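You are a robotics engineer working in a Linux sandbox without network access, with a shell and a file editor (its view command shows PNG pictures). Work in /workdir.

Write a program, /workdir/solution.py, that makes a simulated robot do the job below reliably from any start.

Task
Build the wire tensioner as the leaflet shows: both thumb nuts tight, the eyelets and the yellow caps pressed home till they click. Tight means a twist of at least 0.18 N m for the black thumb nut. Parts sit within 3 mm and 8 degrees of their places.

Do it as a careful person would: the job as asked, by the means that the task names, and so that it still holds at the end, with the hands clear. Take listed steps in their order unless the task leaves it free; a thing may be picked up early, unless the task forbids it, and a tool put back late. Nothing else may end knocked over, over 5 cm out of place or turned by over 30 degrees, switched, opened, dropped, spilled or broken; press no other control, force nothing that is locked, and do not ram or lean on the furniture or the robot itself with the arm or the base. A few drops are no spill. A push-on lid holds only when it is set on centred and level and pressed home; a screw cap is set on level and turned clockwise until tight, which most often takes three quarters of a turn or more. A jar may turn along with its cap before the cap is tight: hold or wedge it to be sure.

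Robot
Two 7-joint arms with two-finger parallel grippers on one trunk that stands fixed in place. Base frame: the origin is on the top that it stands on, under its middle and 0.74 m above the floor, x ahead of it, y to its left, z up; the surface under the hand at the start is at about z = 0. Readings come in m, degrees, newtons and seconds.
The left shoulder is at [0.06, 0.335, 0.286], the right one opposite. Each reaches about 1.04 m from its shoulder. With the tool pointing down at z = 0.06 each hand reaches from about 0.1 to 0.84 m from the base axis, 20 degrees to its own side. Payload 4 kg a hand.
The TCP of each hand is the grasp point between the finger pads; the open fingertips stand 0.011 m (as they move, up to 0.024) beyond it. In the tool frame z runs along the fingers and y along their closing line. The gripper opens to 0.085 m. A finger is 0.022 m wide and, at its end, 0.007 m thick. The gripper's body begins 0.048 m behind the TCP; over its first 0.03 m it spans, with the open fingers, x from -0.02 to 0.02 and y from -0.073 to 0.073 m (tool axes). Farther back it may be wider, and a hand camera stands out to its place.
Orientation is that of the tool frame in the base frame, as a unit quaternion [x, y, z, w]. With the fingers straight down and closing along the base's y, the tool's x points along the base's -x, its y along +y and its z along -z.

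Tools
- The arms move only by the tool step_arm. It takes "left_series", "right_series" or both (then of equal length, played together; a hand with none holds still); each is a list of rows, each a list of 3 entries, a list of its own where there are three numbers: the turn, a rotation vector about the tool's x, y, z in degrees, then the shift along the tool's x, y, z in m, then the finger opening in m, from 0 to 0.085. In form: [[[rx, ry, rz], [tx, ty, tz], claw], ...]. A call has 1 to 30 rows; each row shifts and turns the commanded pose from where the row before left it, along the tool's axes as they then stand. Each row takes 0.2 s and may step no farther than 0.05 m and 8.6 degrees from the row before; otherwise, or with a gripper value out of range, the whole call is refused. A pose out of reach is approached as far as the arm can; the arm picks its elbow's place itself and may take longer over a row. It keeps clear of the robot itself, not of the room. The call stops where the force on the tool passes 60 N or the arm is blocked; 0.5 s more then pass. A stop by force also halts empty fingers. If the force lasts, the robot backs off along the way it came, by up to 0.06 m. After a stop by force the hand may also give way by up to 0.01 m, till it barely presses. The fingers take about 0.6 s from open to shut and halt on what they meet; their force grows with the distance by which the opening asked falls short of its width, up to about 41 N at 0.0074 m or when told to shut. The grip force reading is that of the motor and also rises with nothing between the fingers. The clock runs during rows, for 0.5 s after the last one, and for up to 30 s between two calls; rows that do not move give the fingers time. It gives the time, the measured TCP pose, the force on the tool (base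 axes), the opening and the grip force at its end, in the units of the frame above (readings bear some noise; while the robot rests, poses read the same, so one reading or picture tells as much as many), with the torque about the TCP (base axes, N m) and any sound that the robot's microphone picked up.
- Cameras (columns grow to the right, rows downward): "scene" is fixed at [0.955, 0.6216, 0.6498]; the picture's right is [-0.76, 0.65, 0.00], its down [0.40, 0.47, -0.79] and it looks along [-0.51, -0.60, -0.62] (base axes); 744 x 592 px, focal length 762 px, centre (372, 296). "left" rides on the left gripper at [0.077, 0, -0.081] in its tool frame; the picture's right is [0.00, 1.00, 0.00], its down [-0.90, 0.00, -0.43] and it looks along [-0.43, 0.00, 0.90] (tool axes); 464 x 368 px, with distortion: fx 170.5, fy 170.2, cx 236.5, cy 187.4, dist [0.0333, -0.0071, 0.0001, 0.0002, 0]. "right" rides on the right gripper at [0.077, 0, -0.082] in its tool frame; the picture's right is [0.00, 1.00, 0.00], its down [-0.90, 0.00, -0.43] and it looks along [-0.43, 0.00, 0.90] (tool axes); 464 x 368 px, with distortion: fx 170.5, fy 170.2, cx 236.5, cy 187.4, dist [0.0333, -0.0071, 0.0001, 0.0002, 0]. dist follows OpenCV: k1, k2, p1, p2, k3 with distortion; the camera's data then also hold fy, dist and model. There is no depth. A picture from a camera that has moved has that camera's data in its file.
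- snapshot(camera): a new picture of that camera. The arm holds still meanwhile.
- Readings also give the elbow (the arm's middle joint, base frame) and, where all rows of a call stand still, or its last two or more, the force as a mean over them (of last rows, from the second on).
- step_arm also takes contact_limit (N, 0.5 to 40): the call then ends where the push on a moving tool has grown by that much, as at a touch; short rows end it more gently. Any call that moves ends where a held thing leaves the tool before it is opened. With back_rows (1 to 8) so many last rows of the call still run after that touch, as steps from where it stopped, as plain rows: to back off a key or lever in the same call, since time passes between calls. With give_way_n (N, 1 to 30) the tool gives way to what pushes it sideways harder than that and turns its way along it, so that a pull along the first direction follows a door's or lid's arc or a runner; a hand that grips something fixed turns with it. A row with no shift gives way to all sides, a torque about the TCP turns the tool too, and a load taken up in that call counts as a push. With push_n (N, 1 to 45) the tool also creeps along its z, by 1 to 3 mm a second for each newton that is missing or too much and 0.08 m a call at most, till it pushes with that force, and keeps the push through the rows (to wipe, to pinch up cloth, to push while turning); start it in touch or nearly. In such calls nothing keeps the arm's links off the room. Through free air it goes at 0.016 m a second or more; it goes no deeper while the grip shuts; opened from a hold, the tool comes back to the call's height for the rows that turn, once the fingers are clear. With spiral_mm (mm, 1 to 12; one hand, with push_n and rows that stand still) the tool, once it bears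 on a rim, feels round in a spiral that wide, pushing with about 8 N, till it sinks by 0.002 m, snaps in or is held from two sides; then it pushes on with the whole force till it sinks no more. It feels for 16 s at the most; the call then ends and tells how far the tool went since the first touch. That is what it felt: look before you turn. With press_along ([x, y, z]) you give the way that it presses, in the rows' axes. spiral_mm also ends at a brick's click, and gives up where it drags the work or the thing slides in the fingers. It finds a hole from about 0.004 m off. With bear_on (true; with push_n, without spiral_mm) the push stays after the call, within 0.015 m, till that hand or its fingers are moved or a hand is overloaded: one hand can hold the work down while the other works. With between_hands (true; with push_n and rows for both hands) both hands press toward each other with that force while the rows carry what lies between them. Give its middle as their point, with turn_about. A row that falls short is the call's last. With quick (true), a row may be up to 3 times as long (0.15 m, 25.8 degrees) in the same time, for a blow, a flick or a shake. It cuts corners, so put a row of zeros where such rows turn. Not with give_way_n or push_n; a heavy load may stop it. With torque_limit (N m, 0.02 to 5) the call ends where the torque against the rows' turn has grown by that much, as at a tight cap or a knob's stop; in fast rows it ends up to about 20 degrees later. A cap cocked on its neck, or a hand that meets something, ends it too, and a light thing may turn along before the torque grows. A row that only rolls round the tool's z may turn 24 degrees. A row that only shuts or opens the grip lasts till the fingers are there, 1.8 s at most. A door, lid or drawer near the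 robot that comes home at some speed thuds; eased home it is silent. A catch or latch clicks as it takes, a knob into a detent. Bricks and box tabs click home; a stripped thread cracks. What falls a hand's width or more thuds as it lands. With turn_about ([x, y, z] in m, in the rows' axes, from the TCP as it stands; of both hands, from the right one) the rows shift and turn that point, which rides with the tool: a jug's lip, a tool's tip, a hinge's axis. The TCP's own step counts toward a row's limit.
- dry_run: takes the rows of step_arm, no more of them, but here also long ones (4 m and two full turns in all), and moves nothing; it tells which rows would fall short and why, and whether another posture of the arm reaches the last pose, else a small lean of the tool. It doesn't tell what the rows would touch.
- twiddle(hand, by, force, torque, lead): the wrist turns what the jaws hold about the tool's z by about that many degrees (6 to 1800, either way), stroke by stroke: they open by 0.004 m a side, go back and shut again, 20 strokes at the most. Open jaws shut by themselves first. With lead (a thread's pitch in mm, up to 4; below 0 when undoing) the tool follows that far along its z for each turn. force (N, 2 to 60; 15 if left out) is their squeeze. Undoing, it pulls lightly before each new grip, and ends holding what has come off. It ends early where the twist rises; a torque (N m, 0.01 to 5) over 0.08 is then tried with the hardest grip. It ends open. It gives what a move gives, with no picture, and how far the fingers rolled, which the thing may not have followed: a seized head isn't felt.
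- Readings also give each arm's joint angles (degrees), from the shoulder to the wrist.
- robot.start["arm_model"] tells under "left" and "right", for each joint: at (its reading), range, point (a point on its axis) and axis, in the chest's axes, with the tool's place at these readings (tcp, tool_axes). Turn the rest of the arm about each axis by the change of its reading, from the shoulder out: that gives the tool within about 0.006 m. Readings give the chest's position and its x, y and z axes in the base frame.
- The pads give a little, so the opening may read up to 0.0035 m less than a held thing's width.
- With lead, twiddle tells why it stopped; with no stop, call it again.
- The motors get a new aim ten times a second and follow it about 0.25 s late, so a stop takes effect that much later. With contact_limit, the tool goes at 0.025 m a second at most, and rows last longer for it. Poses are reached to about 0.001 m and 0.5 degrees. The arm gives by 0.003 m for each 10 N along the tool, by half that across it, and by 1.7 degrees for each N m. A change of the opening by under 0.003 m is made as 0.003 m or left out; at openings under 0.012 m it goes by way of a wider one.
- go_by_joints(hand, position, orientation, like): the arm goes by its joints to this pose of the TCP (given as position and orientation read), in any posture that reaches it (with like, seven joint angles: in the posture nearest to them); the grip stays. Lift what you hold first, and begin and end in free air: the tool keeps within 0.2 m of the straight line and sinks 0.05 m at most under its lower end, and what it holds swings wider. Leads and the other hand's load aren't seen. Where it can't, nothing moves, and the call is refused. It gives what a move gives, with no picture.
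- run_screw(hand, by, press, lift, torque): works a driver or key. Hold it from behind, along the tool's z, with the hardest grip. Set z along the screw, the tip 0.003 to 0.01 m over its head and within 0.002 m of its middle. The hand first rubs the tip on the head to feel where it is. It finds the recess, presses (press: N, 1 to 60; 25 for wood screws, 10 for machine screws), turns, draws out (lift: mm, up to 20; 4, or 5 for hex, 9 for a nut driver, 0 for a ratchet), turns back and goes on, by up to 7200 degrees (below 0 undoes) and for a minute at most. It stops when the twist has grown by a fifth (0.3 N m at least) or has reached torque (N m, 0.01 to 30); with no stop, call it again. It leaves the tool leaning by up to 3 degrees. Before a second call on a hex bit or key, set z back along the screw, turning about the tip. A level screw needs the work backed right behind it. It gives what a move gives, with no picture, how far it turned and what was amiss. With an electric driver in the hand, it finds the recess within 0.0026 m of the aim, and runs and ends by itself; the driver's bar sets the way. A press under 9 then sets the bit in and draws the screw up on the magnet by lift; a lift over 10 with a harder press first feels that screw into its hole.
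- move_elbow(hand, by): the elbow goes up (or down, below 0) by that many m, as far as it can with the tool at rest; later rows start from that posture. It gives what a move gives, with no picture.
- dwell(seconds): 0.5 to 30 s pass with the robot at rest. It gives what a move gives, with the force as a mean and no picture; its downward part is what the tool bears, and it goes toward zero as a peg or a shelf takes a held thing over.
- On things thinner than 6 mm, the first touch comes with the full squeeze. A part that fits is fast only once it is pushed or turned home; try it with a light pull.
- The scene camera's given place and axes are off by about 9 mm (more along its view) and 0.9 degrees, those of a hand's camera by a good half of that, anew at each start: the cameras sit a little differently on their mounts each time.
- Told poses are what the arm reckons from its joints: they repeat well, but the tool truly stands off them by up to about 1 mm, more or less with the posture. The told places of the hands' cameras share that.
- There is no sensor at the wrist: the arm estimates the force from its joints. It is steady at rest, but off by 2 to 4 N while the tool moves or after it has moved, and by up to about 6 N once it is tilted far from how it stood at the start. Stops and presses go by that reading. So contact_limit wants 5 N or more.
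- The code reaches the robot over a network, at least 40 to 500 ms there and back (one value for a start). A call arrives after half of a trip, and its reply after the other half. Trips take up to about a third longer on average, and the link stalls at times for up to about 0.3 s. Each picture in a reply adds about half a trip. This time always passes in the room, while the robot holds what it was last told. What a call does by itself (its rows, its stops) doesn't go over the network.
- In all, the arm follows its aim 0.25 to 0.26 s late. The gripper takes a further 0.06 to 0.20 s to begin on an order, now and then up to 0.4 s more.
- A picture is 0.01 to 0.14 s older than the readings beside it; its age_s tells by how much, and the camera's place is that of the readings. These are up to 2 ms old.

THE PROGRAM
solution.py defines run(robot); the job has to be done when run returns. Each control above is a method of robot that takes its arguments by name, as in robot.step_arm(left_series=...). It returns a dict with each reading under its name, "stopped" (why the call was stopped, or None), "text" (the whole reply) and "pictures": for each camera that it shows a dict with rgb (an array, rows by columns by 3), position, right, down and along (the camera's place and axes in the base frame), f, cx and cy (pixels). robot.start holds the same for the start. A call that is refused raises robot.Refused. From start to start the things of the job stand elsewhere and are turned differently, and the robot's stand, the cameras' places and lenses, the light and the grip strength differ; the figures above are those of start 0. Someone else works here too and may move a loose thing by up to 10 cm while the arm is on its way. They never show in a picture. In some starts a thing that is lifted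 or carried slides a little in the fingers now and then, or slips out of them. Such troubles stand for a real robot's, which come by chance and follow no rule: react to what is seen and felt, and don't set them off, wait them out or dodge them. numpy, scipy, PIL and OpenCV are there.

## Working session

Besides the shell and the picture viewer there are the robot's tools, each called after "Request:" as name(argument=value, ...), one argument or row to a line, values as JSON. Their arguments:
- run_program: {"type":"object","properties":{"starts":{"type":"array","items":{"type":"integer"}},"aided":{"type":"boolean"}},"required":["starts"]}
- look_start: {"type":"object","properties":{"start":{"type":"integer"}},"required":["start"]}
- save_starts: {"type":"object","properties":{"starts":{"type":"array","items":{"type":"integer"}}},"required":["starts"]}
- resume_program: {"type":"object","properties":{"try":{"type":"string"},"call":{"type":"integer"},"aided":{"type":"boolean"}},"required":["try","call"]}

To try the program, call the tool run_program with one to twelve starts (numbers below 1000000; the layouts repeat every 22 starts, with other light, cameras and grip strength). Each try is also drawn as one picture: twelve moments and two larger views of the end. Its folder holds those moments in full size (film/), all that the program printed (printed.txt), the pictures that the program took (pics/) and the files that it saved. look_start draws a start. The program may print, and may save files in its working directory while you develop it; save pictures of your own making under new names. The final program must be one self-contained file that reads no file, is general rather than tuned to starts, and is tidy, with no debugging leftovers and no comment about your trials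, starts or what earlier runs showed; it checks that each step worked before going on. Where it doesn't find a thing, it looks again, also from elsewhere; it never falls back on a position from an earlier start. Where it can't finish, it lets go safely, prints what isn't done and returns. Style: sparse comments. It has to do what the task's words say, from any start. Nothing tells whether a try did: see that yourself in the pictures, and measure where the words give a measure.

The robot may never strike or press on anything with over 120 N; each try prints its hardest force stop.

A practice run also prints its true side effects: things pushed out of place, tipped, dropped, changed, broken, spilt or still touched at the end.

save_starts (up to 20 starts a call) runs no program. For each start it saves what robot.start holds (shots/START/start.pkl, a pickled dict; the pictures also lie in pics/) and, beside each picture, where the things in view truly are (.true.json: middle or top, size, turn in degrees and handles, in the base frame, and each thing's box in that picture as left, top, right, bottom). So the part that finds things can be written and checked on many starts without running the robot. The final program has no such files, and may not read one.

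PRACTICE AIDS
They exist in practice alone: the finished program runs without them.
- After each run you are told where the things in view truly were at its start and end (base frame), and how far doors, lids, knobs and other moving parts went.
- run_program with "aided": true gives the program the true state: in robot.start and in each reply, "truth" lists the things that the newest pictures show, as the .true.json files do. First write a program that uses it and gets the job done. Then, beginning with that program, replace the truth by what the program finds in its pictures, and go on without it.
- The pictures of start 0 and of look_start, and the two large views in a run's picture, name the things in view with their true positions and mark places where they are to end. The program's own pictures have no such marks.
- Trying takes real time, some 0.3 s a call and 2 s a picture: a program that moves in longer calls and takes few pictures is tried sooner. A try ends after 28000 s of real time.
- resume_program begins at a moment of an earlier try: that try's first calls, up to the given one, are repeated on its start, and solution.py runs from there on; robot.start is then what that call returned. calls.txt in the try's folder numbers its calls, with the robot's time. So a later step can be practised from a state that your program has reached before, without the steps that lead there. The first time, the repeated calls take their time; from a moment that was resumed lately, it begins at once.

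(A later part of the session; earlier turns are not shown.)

Request:
run_program(
  starts=[154,155,156,157,158,159,160,161,163,164,166,170],
)

```text
start 154: the program ran to its end; ended at 1282 s after 590 calls; force stops 0; side effects: none; picture: runs/040_start154/film.png
truly, at the start (base frame, m): tensioner plate middle [0.466, 0.102, 0.029], turned -9.0 degrees; steel pressure disc middle [0.683, 0.038, 0.004], turned 153.0 degrees; white wiper pad middle [0.495, -0.097, 0.005], turned -147.0 degrees; white wiper pad middle [0.772, 0.128, 0.005], turned 168.0 degrees; steel pressure disc middle [0.594, -0.065, 0.004], turned 114.0 degrees; tension wheel middle [0.798, -0.007, 0.008], turned -75.0 degrees; orange dancer arm middle [0.193, 0.242, 0.016], turned 140.0 degrees; pink guide pulley middle [0.247, 0.002, 0.006], turned -42.0 degrees; pink guide pulley middle [0.192, 0.124, 0.006], turned 137.0 degrees; black thumb nut middle [0.614, 0.283, 0.008], turned -116.0 degrees; black thumb nut middle [0.526, -0.035, 0.008], turned -145.0 degrees; yellow retaining cap middle [0.145, 0.169, 0.007], turned -5.0 degrees; yellow retaining cap middle [0.25, 0.113, 0.007], turned 28.0 degrees; yellow retaining cap middle [0.279, -0.148, 0.007], turned -19.0 degrees; red wire eyelet middle [0.074, -0.056, 0.007], turned 48.0 degrees; red wire eyelet middle [0.155, -0.018, 0.007], turned 91.0 degrees
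truly, at the end (base frame, m): tensioner plate middle [0.465, 0.101, 0.029], turned -9.0 degrees; steel pressure disc middle [0.386, 0.078, 0.046], turned 144.0 degrees; white wiper pad middle [0.385, 0.078, 0.027], turned -134.0 degrees; white wiper pad middle [0.385, 0.078, 0.037], turned -141.0 degrees; steel pressure disc middle [0.385, 0.078, 0.018], turned 134.0 degrees; tension wheel middle [0.458, 0.133, 0.022], turned 170.0 degrees; orange dancer arm middle [0.55, 0.098, 0.028], turned -67.0 degrees; pink guide pulley middle [0.567, 0.058, 0.029], turned -5.0 degrees; pink guide pulley middle [0.488, 0.055, 0.02], turned 98.0 degrees; black thumb nut middle [0.458, 0.133, 0.039], turned -138.0 degrees; black thumb nut middle [0.385, 0.078, 0.058], turned 138.0 degrees; yellow retaining cap middle [0.488, 0.055, 0.033], turned -43.0 degrees; yellow retaining cap middle [0.533, 0.136, 0.029], turned 64.0 degrees; yellow retaining cap middle [0.567, 0.058, 0.042], turned 21.0 degrees; red wire eyelet middle [0.603, 0.13, 0.023], turned 171.0 degrees; red wire eyelet middle [0.329, 0.088, 0.023], turned 171.0 degrees
[1282] the tensioner is built

start 155: the program ran to its end; ended at 1561 s after 761 calls; force stops 0; side effects: none; picture: runs/040_start155/film.png
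truly, at the start (base frame, m): tensioner plate middle [0.295, 0.1, 0.029], turned -90.0 degrees; steel pressure disc middle [0.434, 0.176, 0.004], turned -158.0 degrees; white wiper pad middle [0.121, 0.131, 0.005], turned 15.0 degrees; white wiper pad middle [0.489, 0.397, 0.005], turned -39.0 degrees; steel pressure disc middle [0.09, 0.203, 0.004], turned 168.0 degrees; tension wheel middle [0.217, 0.344, 0.008], turned -173.0 degrees; orange dancer arm middle [0.231, -0.269, 0.016], turned 177.0 degrees; pink guide pulley middle [0.444, -0.285, 0.006], turned -130.0 degrees; pink guide pulley middle [0.465, -0.145, 0.006], turned 60.0 degrees; black thumb nut middle [0.327, 0.299, 0.008], turned -24.0 degrees; black thumb nut middle [0.403, 0.316, 0.008], turned 42.0 degrees; yellow retaining cap middle [0.276, -0.116, 0.007], turned 60.0 degrees; yellow retaining cap middle [0.495, 0.093, 0.007], turned -30.0 degrees; yellow retaining cap middle [0.112, 0.054, 0.007], turned -131.0 degrees; red wire eyelet middle [0.45, 0.195, 0.012], turned 45.0 degrees; red wire eyelet middle [0.427, -0.213, 0.007], turned 58.0 degrees
truly, at the end (base frame, m): tensioner plate middle [0.296, 0.1, 0.029], turned -90.0 degrees; steel pressure disc middle [0.262, 0.175, 0.018], turned -149.0 degrees; white wiper pad middle [0.261, 0.175, 0.027], turned 10.0 degrees; white wiper pad middle [0.261, 0.175, 0.037], turned -90.0 degrees; steel pressure disc middle [0.261, 0.174, 0.046], turned -97.0 degrees; tension wheel middle [0.326, 0.111, 0.022], turned 173.0 degrees; orange dancer arm middle [0.306, 0.015, 0.028], turned -146.0 degrees; pink guide pulley middle [0.27, -0.009, 0.029], turned -83.0 degrees; pink guide pulley middle [0.254, 0.069, 0.02], turned 84.0 degrees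; black thumb nut middle [0.261, 0.175, 0.058], turned -71.0 degrees; black thumb nut middle [0.326, 0.112, 0.039], turned 90.0 degrees; yellow retaining cap middle [0.27, -0.009, 0.042], turned -9.0 degrees; yellow retaining cap middle [0.341, 0.038, 0.029], turned -156.0 degrees; red wire eyelet middle [0.345, -0.032, 0.023], turned -90.0 degrees; red wire eyelet middle [0.261, 0.232, 0.023], turned -90.0 degrees
[132] the eyelet slipped out of the fingers
[455] the disc slipped out of the fingers
[700] the nut slipped out of the fingers
[1561] the tensioner is built

start 156: the program ran to its end; ended at 1041 s after 567 calls; force stops 0; side effects: none; picture: runs/040_start156/film.png
truly, at the start (base frame, m): tensioner plate middle [0.55, -0.055, 0.029], turned 0.0 degrees; steel pressure disc middle [0.362, -0.029, 0.004], turned 167.0 degrees; white wiper pad middle [0.333, -0.107, 0.005], turned -15.0 degrees; white wiper pad middle [0.478, -0.179, 0.005], turned -100.0 degrees; steel pressure disc middle [0.475, -0.291, 0.004], turned -44.0 degrees; tension wheel middle [0.49, 0.145, 0.008], turned -153.0 degrees; orange dancer arm middle [0.735, 0.139, 0.016], turned 96.0 degrees; pink guide pulley middle [0.632, 0.173, 0.006], turned -111.0 degrees; pink guide pulley middle [0.831, 0.04, 0.006], turned -118.0 degrees; black thumb nut middle [0.314, 0.029, 0.008], turned 7.0 degrees; black thumb nut middle [0.259, 0.019, 0.008], turned 64.0 degrees; yellow retaining cap middle [0.601, -0.199, 0.007], turned 5.0 degrees; yellow retaining cap middle [0.534, 0.074, 0.007], turned 60.0 degrees; yellow retaining cap middle [0.756, -0.213, 0.007], turned 156.0 degrees; red wire eyelet middle [0.69, -0.19, 0.007], turned -171.0 degrees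; red wire eyelet middle [0.786, -0.07, 0.007], turned -25.0 degrees
truly, at the end (base frame, m): tensioner plate middle [0.548, -0.057, 0.029], turned 0.0 degrees; steel pressure disc middle [0.473, -0.092, 0.018], turned 151.0 degrees; white wiper pad middle [0.473, -0.092, 0.037], turned -1.0 degrees; white wiper pad middle [0.473, -0.092, 0.027], turned -94.0 degrees; steel pressure disc middle [0.473, -0.092, 0.046], turned -15.0 degrees; tension wheel middle [0.536, -0.027, 0.022], turned -167.0 degrees; orange dancer arm middle [0.632, -0.046, 0.028], turned -58.0 degrees; pink guide pulley middle [0.578, -0.098, 0.02], turned -140.0 degrees; pink guide pulley middle [0.655, -0.083, 0.029], turned -146.0 degrees; black thumb nut middle [0.473, -0.092, 0.058], turned -45.0 degrees; black thumb nut middle [0.535, -0.027, 0.039], turned 35.0 degrees; yellow retaining cap middle [0.609, -0.012, 0.029], turned 14.0 degrees; yellow retaining cap middle [0.578, -0.099, 0.033], turned 50.0 degrees; yellow retaining cap middle [0.655, -0.083, 0.042], turned 168.0 degrees; red wire eyelet middle [0.679, -0.006, 0.023], turned 180.0 degrees; red wire eyelet middle [0.416, -0.092, 0.023], turned 0.0 degrees
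[1041] the tensioner is built

start 157: the program ran to its end; ended at 1110 s after 624 calls; force stops 0; side effects: none; picture: runs/040_start157/film.png
truly, at the start (base frame, m): tensioner plate middle [0.295, 0.0, 0.029], turned -90.0 degrees; steel pressure disc middle [0.319, 0.24, 0.004], turned -68.0 degrees; white wiper pad middle [0.404, 0.216, 0.005], turned -62.0 degrees; white wiper pad middle [0.491, -0.019, 0.005], turned -174.0 degrees; steel pressure disc middle [0.256, 0.255, 0.004], turned 64.0 degrees; tension wheel middle [0.462, 0.14, 0.008], turned -2.0 degrees; orange dancer arm middle [0.18, -0.301, 0.016], turned 99.0 degrees; pink guide pulley middle [0.419, -0.011, 0.006], turned -104.0 degrees; pink guide pulley middle [0.345, -0.321, 0.006], turned -124.0 degrees; black thumb nut middle [0.139, -0.004, 0.008], turned -46.0 degrees; black thumb nut middle [0.157, 0.1, 0.008], turned 95.0 degrees; yellow retaining cap middle [0.368, -0.246, 0.007], turned -168.0 degrees; yellow retaining cap middle [0.396, -0.128, 0.007], turned -68.0 degrees; yellow retaining cap middle [0.269, -0.301, 0.007], turned -122.0 degrees; red wire eyelet middle [0.42, 0.062, 0.007], turned 99.0 degrees; red wire eyelet middle [0.52, -0.241, 0.007], turned 160.0 degrees
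truly, at the end (base frame, m): tensioner plate middle [0.295, 0.0, 0.029], turned -90.0 degrees; steel pressure disc middle [0.259, 0.075, 0.018], turned -52.0 degrees; white wiper pad middle [0.26, 0.075, 0.027], turned -60.0 degrees; white wiper pad middle [0.26, 0.075, 0.037], turned -145.0 degrees; steel pressure disc middle [0.26, 0.075, 0.046], turned 47.0 degrees; tension wheel middle [0.325, 0.012, 0.022], turned -2.0 degrees; orange dancer arm middle [0.305, -0.084, 0.028], turned -148.0 degrees; pink guide pulley middle [0.268, -0.107, 0.029], turned -179.0 degrees; pink guide pulley middle [0.253, -0.03, 0.02], turned -124.0 degrees; black thumb nut middle [0.325, 0.012, 0.039], turned 14.0 degrees; black thumb nut middle [0.26, 0.075, 0.058], turned 32.0 degrees; yellow retaining cap middle [0.253, -0.03, 0.033], turned -169.0 degrees; yellow retaining cap middle [0.268, -0.107, 0.042], turned -140.0 degrees; yellow retaining cap middle [0.34, -0.062, 0.029], turned -107.0 degrees; red wire eyelet middle [0.26, 0.132, 0.023], turned -90.0 degrees; red wire eyelet middle [0.345, -0.132, 0.023], turned 90.0 degrees
[82] no clear way for the left arm
[862] the lever needs another grip
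[1110] the tensioner is built

start 158: the program ran to its end; ended at 1217 s after 691 calls; force stops 0; side effects: none; picture: runs/040_start158/film.png
truly, at the start (base frame, m): tensioner plate middle [0.295, 0.0, 0.029], turned -90.0 degrees; steel pressure disc middle [0.418, 0.365, 0.004], turned -22.0 degrees; white wiper pad middle [0.163, 0.308, 0.005], turned 61.0 degrees; white wiper pad middle [0.26, 0.324, 0.005], turned 103.0 degrees; steel pressure disc middle [0.189, 0.206, 0.004], turned -160.0 degrees; tension wheel middle [0.513, 0.15, 0.008], turned 14.0 degrees; orange dancer arm middle [0.11, 0.028, 0.016], turned -121.0 degrees; pink guide pulley middle [0.121, -0.157, 0.006], turned 2.0 degrees; pink guide pulley middle [0.465, 0.012, 0.006], turned -53.0 degrees; black thumb nut middle [0.166, 0.145, 0.008], turned -29.0 degrees; black thumb nut middle [0.366, -0.218, 0.008], turned -117.0 degrees; yellow retaining cap middle [0.281, -0.306, 0.007], turned -97.0 degrees; yellow retaining cap middle [0.401, -0.268, 0.007], turned -138.0 degrees; red wire eyelet middle [0.178, 0.078, 0.007], turned 102.0 degrees; red wire eyelet middle [0.437, -0.191, 0.007], turned 174.0 degrees; leaflet middle [0.68, -0.116, 0.133], turned -96.0 degrees
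truly, at the end (base frame, m): tensioner plate middle [0.295, 0.0, 0.029], turned -90.0 degrees; steel pressure disc middle [0.26, 0.075, 0.046], turned 75.0 degrees; white wiper pad middle [0.259, 0.075, 0.037], turned 73.0 degrees; white wiper pad middle [0.26, 0.075, 0.027], turned 59.0 degrees; steel pressure disc middle [0.259, 0.075, 0.018], turned -151.0 degrees; tension wheel middle [0.325, 0.012, 0.022], turned 15.0 degrees; orange dancer arm middle [0.306, -0.084, 0.028], turned -146.0 degrees; pink guide pulley middle [0.27, -0.108, 0.029], turned -39.0 degrees; pink guide pulley middle [0.253, -0.03, 0.02], turned -69.0 degrees; black thumb nut middle [0.26, 0.075, 0.058], turned -83.0 degrees; black thumb nut middle [0.325, 0.012, 0.039], turned -101.0 degrees; yellow retaining cap middle [0.27, -0.109, 0.042], turned 28.0 degrees; yellow retaining cap middle [0.253, -0.03, 0.033], turned -81.0 degrees; yellow retaining cap middle [0.34, -0.062, 0.029], turned -138.0 degrees; red wire eyelet middle [0.26, 0.132, 0.023], turned 90.0 degrees; red wire eyelet middle [0.345, -0.132, 0.023], turned 90.0 degrees
[135] the eyelet slipped out of the fingers
[214] the disc slipped out of the fingers
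[234] the lower steel disc has not stayed on
[309] the pad has slid in the fingers
[426] the disc slipped out of the fingers
[1217] the tensioner is built

start 159: the program ran to its end; ended at 1015 s after 611 calls; force stops 0; side effects: none; picture: runs/040_start159/film.png
truly, at the start (base frame, m): tensioner plate middle [0.295, -0.1, 0.029], turned -90.0 degrees; steel pressure disc middle [0.425, 0.05, 0.004], turned 163.0 degrees; white wiper pad middle [0.275, 0.296, 0.005], turned 77.0 degrees; white wiper pad middle [0.109, 0.083, 0.005], turned -76.0 degrees; steel pressure disc middle [0.515, -0.133, 0.004], turned 145.0 degrees; tension wheel middle [0.345, 0.149, 0.008], turned -141.0 degrees; orange dancer arm middle [0.193, -0.337, 0.016], turned -107.0 degrees; pink guide pulley middle [0.428, -0.037, 0.006], turned 173.0 degrees; pink guide pulley middle [0.407, -0.297, 0.006], turned -35.0 degrees; black thumb nut middle [0.172, -0.036, 0.008], turned 17.0 degrees; black thumb nut middle [0.441, 0.181, 0.008], turned -163.0 degrees; yellow retaining cap middle [0.493, -0.357, 0.007], turned -21.0 degrees; yellow retaining cap middle [0.136, -0.153, 0.007], turned 81.0 degrees; yellow retaining cap middle [0.521, -0.228, 0.007], turned -27.0 degrees; red wire eyelet middle [0.513, 0.006, 0.007], turned 15.0 degrees; red wire eyelet middle [0.157, -0.112, 0.007], turned -1.0 degrees
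truly, at the end (base frame, m): tensioner plate middle [0.294, -0.1, 0.029], turned -90.0 degrees; steel pressure disc middle [0.26, -0.024, 0.046], turned 178.0 degrees; white wiper pad middle [0.259, -0.025, 0.027], turned 64.0 degrees; white wiper pad middle [0.259, -0.024, 0.037], turned -105.0 degrees; steel pressure disc middle [0.259, -0.025, 0.018], turned 132.0 degrees; tension wheel middle [0.324, -0.087, 0.022], turned -155.0 degrees; orange dancer arm middle [0.305, -0.184, 0.028], turned -148.0 degrees; pink guide pulley middle [0.252, -0.13, 0.02], turned 144.0 degrees; pink guide pulley middle [0.268, -0.207, 0.029], turned -150.0 degrees; black thumb nut middle [0.324, -0.088, 0.039], turned 33.0 degrees; black thumb nut middle [0.259, -0.025, 0.058], turned 160.0 degrees; yellow retaining cap middle [0.268, -0.207, 0.042], turned 13.0 degrees; yellow retaining cap middle [0.252, -0.13, 0.033], turned 82.0 degrees; yellow retaining cap middle [0.339, -0.162, 0.029], turned -84.0 degrees; red wire eyelet middle [0.259, 0.032, 0.023], turned 91.0 degrees; red wire eyelet middle [0.345, -0.232, 0.024], turned 90.0 degrees
[144] the fingers missed the eyelet
[1015] the tensioner is built

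start 160: the program ran to its end; ended at 1199 s after 605 calls; force stops 0; side effects: none; picture: runs/040_start160/film.png
truly, at the start (base frame, m): tensioner plate middle [0.3, -0.022, 0.029], turned -102.0 degrees; steel pressure disc middle [0.353, 0.288, 0.004], turned 14.0 degrees; white wiper pad middle [0.155, 0.131, 0.005], turned -37.0 degrees; white wiper pad middle [0.291, 0.347, 0.005], turned 96.0 degrees; steel pressure disc middle [0.478, 0.233, 0.004], turned -176.0 degrees; tension wheel middle [0.402, 0.37, 0.008], turned -169.0 degrees; orange dancer arm middle [0.208, -0.289, 0.016], turned -156.0 degrees; pink guide pulley middle [0.148, -0.043, 0.006], turned 102.0 degrees; pink guide pulley middle [0.463, -0.147, 0.006], turned 170.0 degrees; black thumb nut middle [0.529, 0.22, 0.008], turned 90.0 degrees; black thumb nut middle [0.282, 0.254, 0.008], turned 96.0 degrees; yellow retaining cap middle [0.497, 0.019, 0.007], turned -119.0 degrees; yellow retaining cap middle [0.529, -0.019, 0.007], turned -32.0 degrees; yellow retaining cap middle [0.347, -0.314, 0.007], turned -81.0 degrees; red wire eyelet middle [0.464, -0.229, 0.007], turned -56.0 degrees; red wire eyelet middle [0.505, -0.091, 0.007], turned 20.0 degrees
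truly, at the end (base frame, m): tensioner plate middle [0.299, -0.022, 0.029], turned -102.0 degrees; steel pressure disc middle [0.28, 0.059, 0.018], turned 19.0 degrees; white wiper pad middle [0.281, 0.058, 0.027], turned -40.0 degrees; white wiper pad middle [0.28, 0.058, 0.037], turned 138.0 degrees; steel pressure disc middle [0.28, 0.058, 0.046], turned -142.0 degrees; tension wheel middle [0.331, -0.017, 0.022], turned -106.0 degrees; orange dancer arm middle [0.293, -0.107, 0.028], turned -159.0 degrees; pink guide pulley middle [0.252, -0.123, 0.029], turned 33.0 degrees; pink guide pulley middle [0.252, -0.043, 0.02], turned 159.0 degrees; black thumb nut middle [0.331, -0.017, 0.039], turned 180.0 degrees; black thumb nut middle [0.28, 0.058, 0.058], turned 33.0 degrees; yellow retaining cap middle [0.331, -0.092, 0.029], turned -146.0 degrees; yellow retaining cap middle [0.252, -0.043, 0.033], turned -44.0 degrees; yellow retaining cap middle [0.252, -0.123, 0.042], turned -88.0 degrees; red wire eyelet middle [0.322, -0.162, 0.023], turned -102.0 degrees; red wire eyelet middle [0.292, 0.114, 0.023], turned 78.0 degrees
[148] the fingers missed the eyelet
[168] the eyelet is not where it was
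[715] the nut needs another grip
[1198] the tensioner is built

start 161: the program ran to its end; ended at 1419 s after 724 calls; force stops 0; side effects: none; picture: runs/040_start161/film.png
truly, at the start (base frame, m): tensioner plate middle [0.445, 0.216, 0.029], turned -45.0 degrees; steel pressure disc middle [0.565, -0.029, 0.004], turned 16.0 degrees; white wiper pad middle [0.721, 0.116, 0.005], turned 51.0 degrees; white wiper pad middle [0.725, -0.019, 0.005], turned 63.0 degrees; steel pressure disc middle [0.799, 0.206, 0.004], turned 28.0 degrees; tension wheel middle [0.266, -0.155, 0.008], turned 72.0 degrees; orange dancer arm middle [0.161, 0.032, 0.016], turned -65.0 degrees; pink guide pulley middle [0.428, -0.003, 0.006], turned 134.0 degrees; pink guide pulley middle [0.17, -0.077, 0.006], turned -30.0 degrees; black thumb nut middle [0.651, 0.045, 0.008], turned 32.0 degrees; black thumb nut middle [0.556, -0.118, 0.008], turned 116.0 degrees; yellow retaining cap middle [0.091, 0.005, 0.007], turned 21.0 degrees; yellow retaining cap middle [0.22, -0.009, 0.007], turned -145.0 degrees; yellow retaining cap middle [0.404, -0.132, 0.007], turned 50.0 degrees; red wire eyelet middle [0.494, -0.117, 0.007], turned -4.0 degrees; red wire eyelet middle [0.505, -0.061, 0.007], turned 17.0 degrees
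truly, at the end (base frame, m): tensioner plate middle [0.445, 0.216, 0.029], turned -45.0 degrees; steel pressure disc middle [0.367, 0.245, 0.018], turned -37.0 degrees; white wiper pad middle [0.367, 0.245, 0.037], turned -130.0 degrees; white wiper pad middle [0.367, 0.244, 0.027], turned -166.0 degrees; steel pressure disc middle [0.367, 0.244, 0.046], turned -62.0 degrees; tension wheel middle [0.457, 0.245, 0.022], turned 117.0 degrees; orange dancer arm middle [0.512, 0.163, 0.028], turned -101.0 degrees; pink guide pulley middle [0.436, 0.165, 0.02], turned 149.0 degrees; pink guide pulley middle [0.504, 0.121, 0.029], turned -41.0 degrees; black thumb nut middle [0.457, 0.245, 0.039], turned 66.0 degrees; black thumb nut middle [0.367, 0.244, 0.058], turned 21.0 degrees; yellow retaining cap middle [0.504, 0.12, 0.042], turned 86.0 degrees; yellow retaining cap middle [0.52, 0.203, 0.029], turned -92.0 degrees; yellow retaining cap middle [0.436, 0.165, 0.033], turned 110.0 degrees; red wire eyelet middle [0.573, 0.157, 0.023], turned -46.0 degrees; red wire eyelet middle [0.327, 0.285, 0.023], turned -45.0 degrees
[244] the fingers missed the disc
[272] the fingers missed the disc
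[391] the pad needs another grip
[418] the pad needs another grip
[1419] the tensioner is built

start 163: the program ran to its end; ended at 1000 s after 603 calls; force stops 0; side effects: none; picture: runs/040_start163/film.png
truly, at the start (base frame, m): tensioner plate middle [0.245, 0.1, 0.029], turned -90.0 degrees; steel pressure disc middle [0.178, 0.305, 0.004], turned -104.0 degrees; white wiper pad middle [0.465, 0.16, 0.005], turned -174.0 degrees; white wiper pad middle [0.21, 0.459, 0.005], turned -97.0 degrees; steel pressure disc middle [0.242, 0.335, 0.004], turned 67.0 degrees; tension wheel middle [0.341, 0.336, 0.008], turned -179.0 degrees; orange dancer arm middle [0.107, 0.102, 0.016], turned -105.0 degrees; pink guide pulley middle [0.377, -0.212, 0.006], turned -123.0 degrees; pink guide pulley middle [0.386, 0.086, 0.006], turned -141.0 degrees; black thumb nut middle [0.476, 0.328, 0.008], turned -161.0 degrees; black thumb nut middle [0.477, 0.043, 0.008], turned 159.0 degrees; yellow retaining cap middle [0.405, 0.2, 0.007], turned 146.0 degrees; yellow retaining cap middle [0.25, -0.159, 0.007], turned -49.0 degrees; yellow retaining cap middle [0.129, -0.152, 0.007], turned -78.0 degrees; red wire eyelet middle [0.1, 0.005, 0.007], turned 110.0 degrees; red wire eyelet middle [0.177, -0.11, 0.007], turned -103.0 degrees
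truly, at the end (base frame, m): tensioner plate middle [0.245, 0.1, 0.029], turned -90.0 degrees; steel pressure disc middle [0.21, 0.174, 0.046], turned -104.0 degrees; white wiper pad middle [0.21, 0.175, 0.027], turned -150.0 degrees; white wiper pad middle [0.21, 0.175, 0.037], turned -33.0 degrees; steel pressure disc middle [0.21, 0.175, 0.018], turned 66.0 degrees; tension wheel middle [0.275, 0.112, 0.022], turned -149.0 degrees; orange dancer arm middle [0.256, 0.015, 0.028], turned -146.0 degrees; pink guide pulley middle [0.203, 0.07, 0.02], turned -167.0 degrees; pink guide pulley middle [0.219, -0.008, 0.029], turned -134.0 degrees; black thumb nut middle [0.275, 0.112, 0.039], turned -71.0 degrees; black thumb nut middle [0.21, 0.175, 0.058], turned 147.0 degrees; yellow retaining cap middle [0.203, 0.07, 0.033], turned 160.0 degrees; yellow retaining cap middle [0.29, 0.038, 0.029], turned -20.0 degrees; yellow retaining cap middle [0.219, -0.009, 0.042], turned -74.0 degrees; red wire eyelet middle [0.295, -0.032, 0.023], turned -91.0 degrees; red wire eyelet middle [0.21, 0.232, 0.023], turned -90.0 degrees
[1000] the tensioner is built

start 164: the program ran to its end; ended at 1093 s after 601 calls; force stops 0; side effects: none; picture: runs/040_start164/film.png
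truly, at the start (base frame, m): tensioner plate middle [0.55, -0.055, 0.029], turned 0.0 degrees; steel pressure disc middle [0.453, -0.268, 0.004], turned -35.0 degrees; white wiper pad middle [0.538, -0.223, 0.005], turned -40.0 degrees; white wiper pad middle [0.447, 0.09, 0.005], turned 156.0 degrees; steel pressure disc middle [0.338, 0.147, 0.004], turned -37.0 degrees; tension wheel middle [0.323, 0.006, 0.008], turned -129.0 degrees; orange dancer arm middle [0.74, -0.232, 0.016], turned -9.0 degrees; pink guide pulley middle [0.574, 0.163, 0.006], turned 2.0 degrees; pink guide pulley middle [0.912, -0.01, 0.006], turned -47.0 degrees; black thumb nut middle [0.644, 0.168, 0.008], turned 9.0 degrees; black thumb nut middle [0.22, 0.022, 0.008], turned 91.0 degrees; yellow retaining cap middle [0.827, 0.117, 0.007], turned 156.0 degrees; yellow retaining cap middle [0.64, -0.199, 0.007], turned -163.0 degrees; yellow retaining cap middle [0.744, 0.106, 0.007], turned -80.0 degrees; red wire eyelet middle [0.551, 0.082, 0.007], turned -111.0 degrees; red wire eyelet middle [0.748, -0.107, 0.007], turned 83.0 degrees
truly, at the end (base frame, m): tensioner plate middle [0.55, -0.055, 0.029], turned 0.0 degrees; steel pressure disc middle [0.475, -0.09, 0.046], turned -20.0 degrees; white wiper pad middle [0.475, -0.09, 0.037], turned -31.0 degrees; white wiper pad middle [0.474, -0.09, 0.027], turned 154.0 degrees; steel pressure disc middle [0.475, -0.09, 0.018], turned -68.0 degrees; tension wheel middle [0.538, -0.025, 0.022], turned -144.0 degrees; orange dancer arm middle [0.634, -0.045, 0.028], turned -57.0 degrees; pink guide pulley middle [0.579, -0.097, 0.02], turned -29.0 degrees; pink guide pulley middle [0.658, -0.081, 0.029], turned -14.0 degrees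; black thumb nut middle [0.474, -0.09, 0.058], turned -62.0 degrees; black thumb nut middle [0.538, -0.025, 0.039], turned 63.0 degrees; yellow retaining cap middle [0.658, -0.081, 0.042], turned 176.0 degrees; yellow retaining cap middle [0.579, -0.097, 0.033], turned -149.0 degrees; yellow retaining cap middle [0.612, -0.01, 0.029], turned 40.0 degrees; red wire eyelet middle [0.682, -0.005, 0.024], turned 180.0 degrees; red wire eyelet middle [0.417, -0.089, 0.023], turned -1.0 degrees
[69] the fingers missed the eyelet
[1093] the tensioner is built

start 166: the program ran to its end; ended at 1071 s after 617 calls; force stops 0; side effects: none; picture: runs/040_start166/film.png
truly, at the start (base frame, m): tensioner plate middle [0.233, 0.058, 0.029], turned 174.0 degrees; steel pressure disc middle [0.01, 0.192, 0.004], turned -118.0 degrees; white wiper pad middle [0.123, 0.242, 0.005], turned 92.0 degrees; white wiper pad middle [0.377, 0.263, 0.005], turned 113.0 degrees; steel pressure disc middle [0.307, 0.219, 0.004], turned -102.0 degrees; tension wheel middle [0.292, 0.338, 0.008], turned 32.0 degrees; orange dancer arm middle [0.018, -0.203, 0.016], turned -3.0 degrees; pink guide pulley middle [0.167, -0.137, 0.006], turned -111.0 degrees; pink guide pulley middle [0.415, -0.179, 0.006], turned -59.0 degrees; black thumb nut middle [0.17, 0.327, 0.008], turned -28.0 degrees; black thumb nut middle [0.263, -0.113, 0.008], turned -147.0 degrees; yellow retaining cap middle [0.266, -0.328, 0.007], turned 0.0 degrees; yellow retaining cap middle [0.201, -0.065, 0.007], turned 175.0 degrees; red wire eyelet middle [0.387, -0.359, 0.007], turned 180.0 degrees; red wire eyelet middle [0.447, -0.035, 0.007], turned 171.0 degrees; leaflet middle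 [0.594, 0.097, 0.133], turned -87.0 degrees
truly, at the end (base frame, m): tensioner plate middle [0.233, 0.059, 0.029], turned 175.0 degrees; steel pressure disc middle [0.311, 0.086, 0.046], turned 144.0 degrees; white wiper pad middle [0.311, 0.086, 0.037], turned 154.0 degrees; white wiper pad middle [0.311, 0.086, 0.027], turned 119.0 degrees; steel pressure disc middle [0.311, 0.087, 0.018], turned -108.0 degrees; tension wheel middle [0.243, 0.028, 0.022], turned 26.0 degrees; orange dancer arm middle [0.146, 0.055, 0.028], turned 121.0 degrees; pink guide pulley middle [0.124, 0.092, 0.029], turned -32.0 degrees; pink guide pulley middle [0.207, 0.104, 0.02], turned -10.0 degrees; black thumb nut middle [0.242, 0.028, 0.039], turned 56.0 degrees; black thumb nut middle [0.311, 0.086, 0.058], turned -177.0 degrees; yellow retaining cap middle [0.124, 0.092, 0.042], turned 66.0 degrees; yellow retaining cap middle [0.167, 0.02, 0.029], turned -6.0 degrees; yellow retaining cap middle [0.208, 0.103, 0.033], turned -98.0 degrees; red wire eyelet middle [0.368, 0.081, 0.023], turned -5.0 degrees; red wire eyelet middle [0.097, 0.021, 0.023], turned -5.0 degrees
[1070] the tensioner is built

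start 170: the program ran to its end; ended at 1276 s after 675 calls; force stops 0; side effects: none; picture: runs/040_start170/film.png
truly, at the start (base frame, m): tensioner plate middle [0.452, 0.172, 0.029], turned -11.0 degrees; steel pressure disc middle [0.762, 0.155, 0.004], turned 45.0 degrees; white wiper pad middle [0.836, 0.183, 0.005], turned 11.0 degrees; white wiper pad middle [0.538, -0.032, 0.005], turned 71.0 degrees; steel pressure disc middle [0.437, -0.023, 0.004], turned 142.0 degrees; tension wheel middle [0.721, 0.012, 0.008], turned 88.0 degrees; orange dancer arm middle [0.075, 0.106, 0.016], turned -122.0 degrees; pink guide pulley middle [0.287, -0.034, 0.006], turned -131.0 degrees; pink guide pulley middle [0.149, 0.117, 0.006], turned 20.0 degrees; black thumb nut middle [0.515, -0.086, 0.008], turned 175.0 degrees; black thumb nut middle [0.743, -0.077, 0.008], turned -47.0 degrees; yellow retaining cap middle [0.397, -0.15, 0.007], turned 38.0 degrees; yellow retaining cap middle [0.273, 0.038, 0.007], turned 4.0 degrees; yellow retaining cap middle [0.204, -0.051, 0.007], turned 171.0 degrees; red wire eyelet middle [0.605, -0.111, 0.007], turned 47.0 degrees; red wire eyelet middle [0.607, 0.007, 0.007], turned 71.0 degrees
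truly, at the end (base frame, m): tensioner plate middle [0.45, 0.17, 0.029], turned -11.0 degrees; steel pressure disc middle [0.37, 0.151, 0.046], turned -27.0 degrees; white wiper pad middle [0.37, 0.151, 0.037], turned -69.0 degrees; white wiper pad middle [0.37, 0.15, 0.027], turned 108.0 degrees; steel pressure disc middle [0.37, 0.15, 0.018], turned 162.0 degrees; tension wheel middle [0.445, 0.201, 0.022], turned -177.0 degrees; orange dancer arm middle [0.535, 0.163, 0.028], turned -69.0 degrees; pink guide pulley middle [0.552, 0.122, 0.029], turned -141.0 degrees; pink guide pulley middle [0.472, 0.123, 0.02], turned -7.0 degrees; black thumb nut middle [0.37, 0.15, 0.058], turned 80.0 degrees; black thumb nut middle [0.445, 0.202, 0.039], turned 107.0 degrees; yellow retaining cap middle [0.471, 0.123, 0.033], turned 74.0 degrees; yellow retaining cap middle [0.551, 0.122, 0.042], turned -17.0 degrees; yellow retaining cap middle [0.52, 0.202, 0.029], turned -155.0 degrees; red wire eyelet middle [0.59, 0.193, 0.023], turned 169.0 degrees; red wire eyelet middle [0.314, 0.162, 0.023], turned -11.0 degrees
[121] the eyelet needs another grip
[204] the disc slipped out of the fingers
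[1126] the cap slipped out of the fingers
[1275] the tensioner is built
```

```bash
cd /workdir && ls && cat build.sh && wc -l src/*.py && ls runs | tail -15
```

```text
a.png
am.py
ba.py
bg
build.sh
cal11.pkl
cal_res0.pkl
cal_res1.pkl
caps.pkl
cs.py
det.pkl
det.txt
devlog.py
e.txt
e1.py
e2.py
e3.py
e4.py
e4h.py
e5.py
e6.py
e7.py
e8.py
e9.py
ed.py
exp1.py
exp2.py
exp3.py
eye.py
eyz.py
f0.txt
f1.txt
fa.txt
fake.py
fall.txt
fb.txt
fc.txt
fk.sh
l0.txt
l1.txt
l15.txt
l17.txt
l2.txt
l21.txt
l3.txt
ld.py
lie.py
lie_t.py
log.txt
m.png
mont.py
ns.py
p.py
p1.py
pics
put.py
rect.py
rp.py
runs
sharp.npy
shim.py
shots
smp.py
smp_cache.pkl
solution.py
src
src_ctx10
src_ctx11
src_ctx7
src_ctx8
src_ctx9
src_old
start0
summ.py
t1.py
t2.py
t_124.py
t_127.py
t_15.py
t_15b.py
t_15c.py
t_3.py
t_57.py
t_c1.py
t_c2.py
t_c3.py
t_c4.py
t_cal.py
t_cal2.py
t_cal3.py
t_d1.py
t_d2.py
t_dbg.py
t_det.py
t_e.py
t_ey.py
t_feas.py
t_fix.py
t_fp.py
t_fp2.py
t_fp3.py
t_g.py
t_h.py
t_l17.py
t_leaf.py
t_load.py
t_n.py
t_n2.py
t_over.py
t_pl.py
t_pl2.py
t_pr.py
t_r.py
t_rep.py
t_rng.py
t_sharp.py
t_sight.py
t_slip.py
t_t.py
t_tone.py
t_un.py
t_v.py
t_w.py
t_way.py
t_way2.py
t_why.py
tr.py
v
vis0.py
vt.py
vw.py
x1.py
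x2.py
x3.py
x4.py
x5.py
x6.py
xl.py
#!/bin/sh
cd /workdir; cat src/a_geometry.py src/b_vision.py src/c_arm.py src/d_bench.py src/e_job.py > vt.py
if [ "$1" = dev ]; then cat vt.py devlog.py > solution.py; elif [ "$1" = clean ]; then cp vt.py solution.py; fi
   351 src/a_geometry.py
   427 src/b_vision.py
   294 src/c_arm.py
   136 src/d_bench.py
   786 src/e_job.py
  1994 total
039_start151
039_start152
039_start153
040_start154
040_start155
040_start156
040_start157
040_start158
040_start159
040_start160
040_start161
040_start163
040_start164
040_start166
040_start170
```

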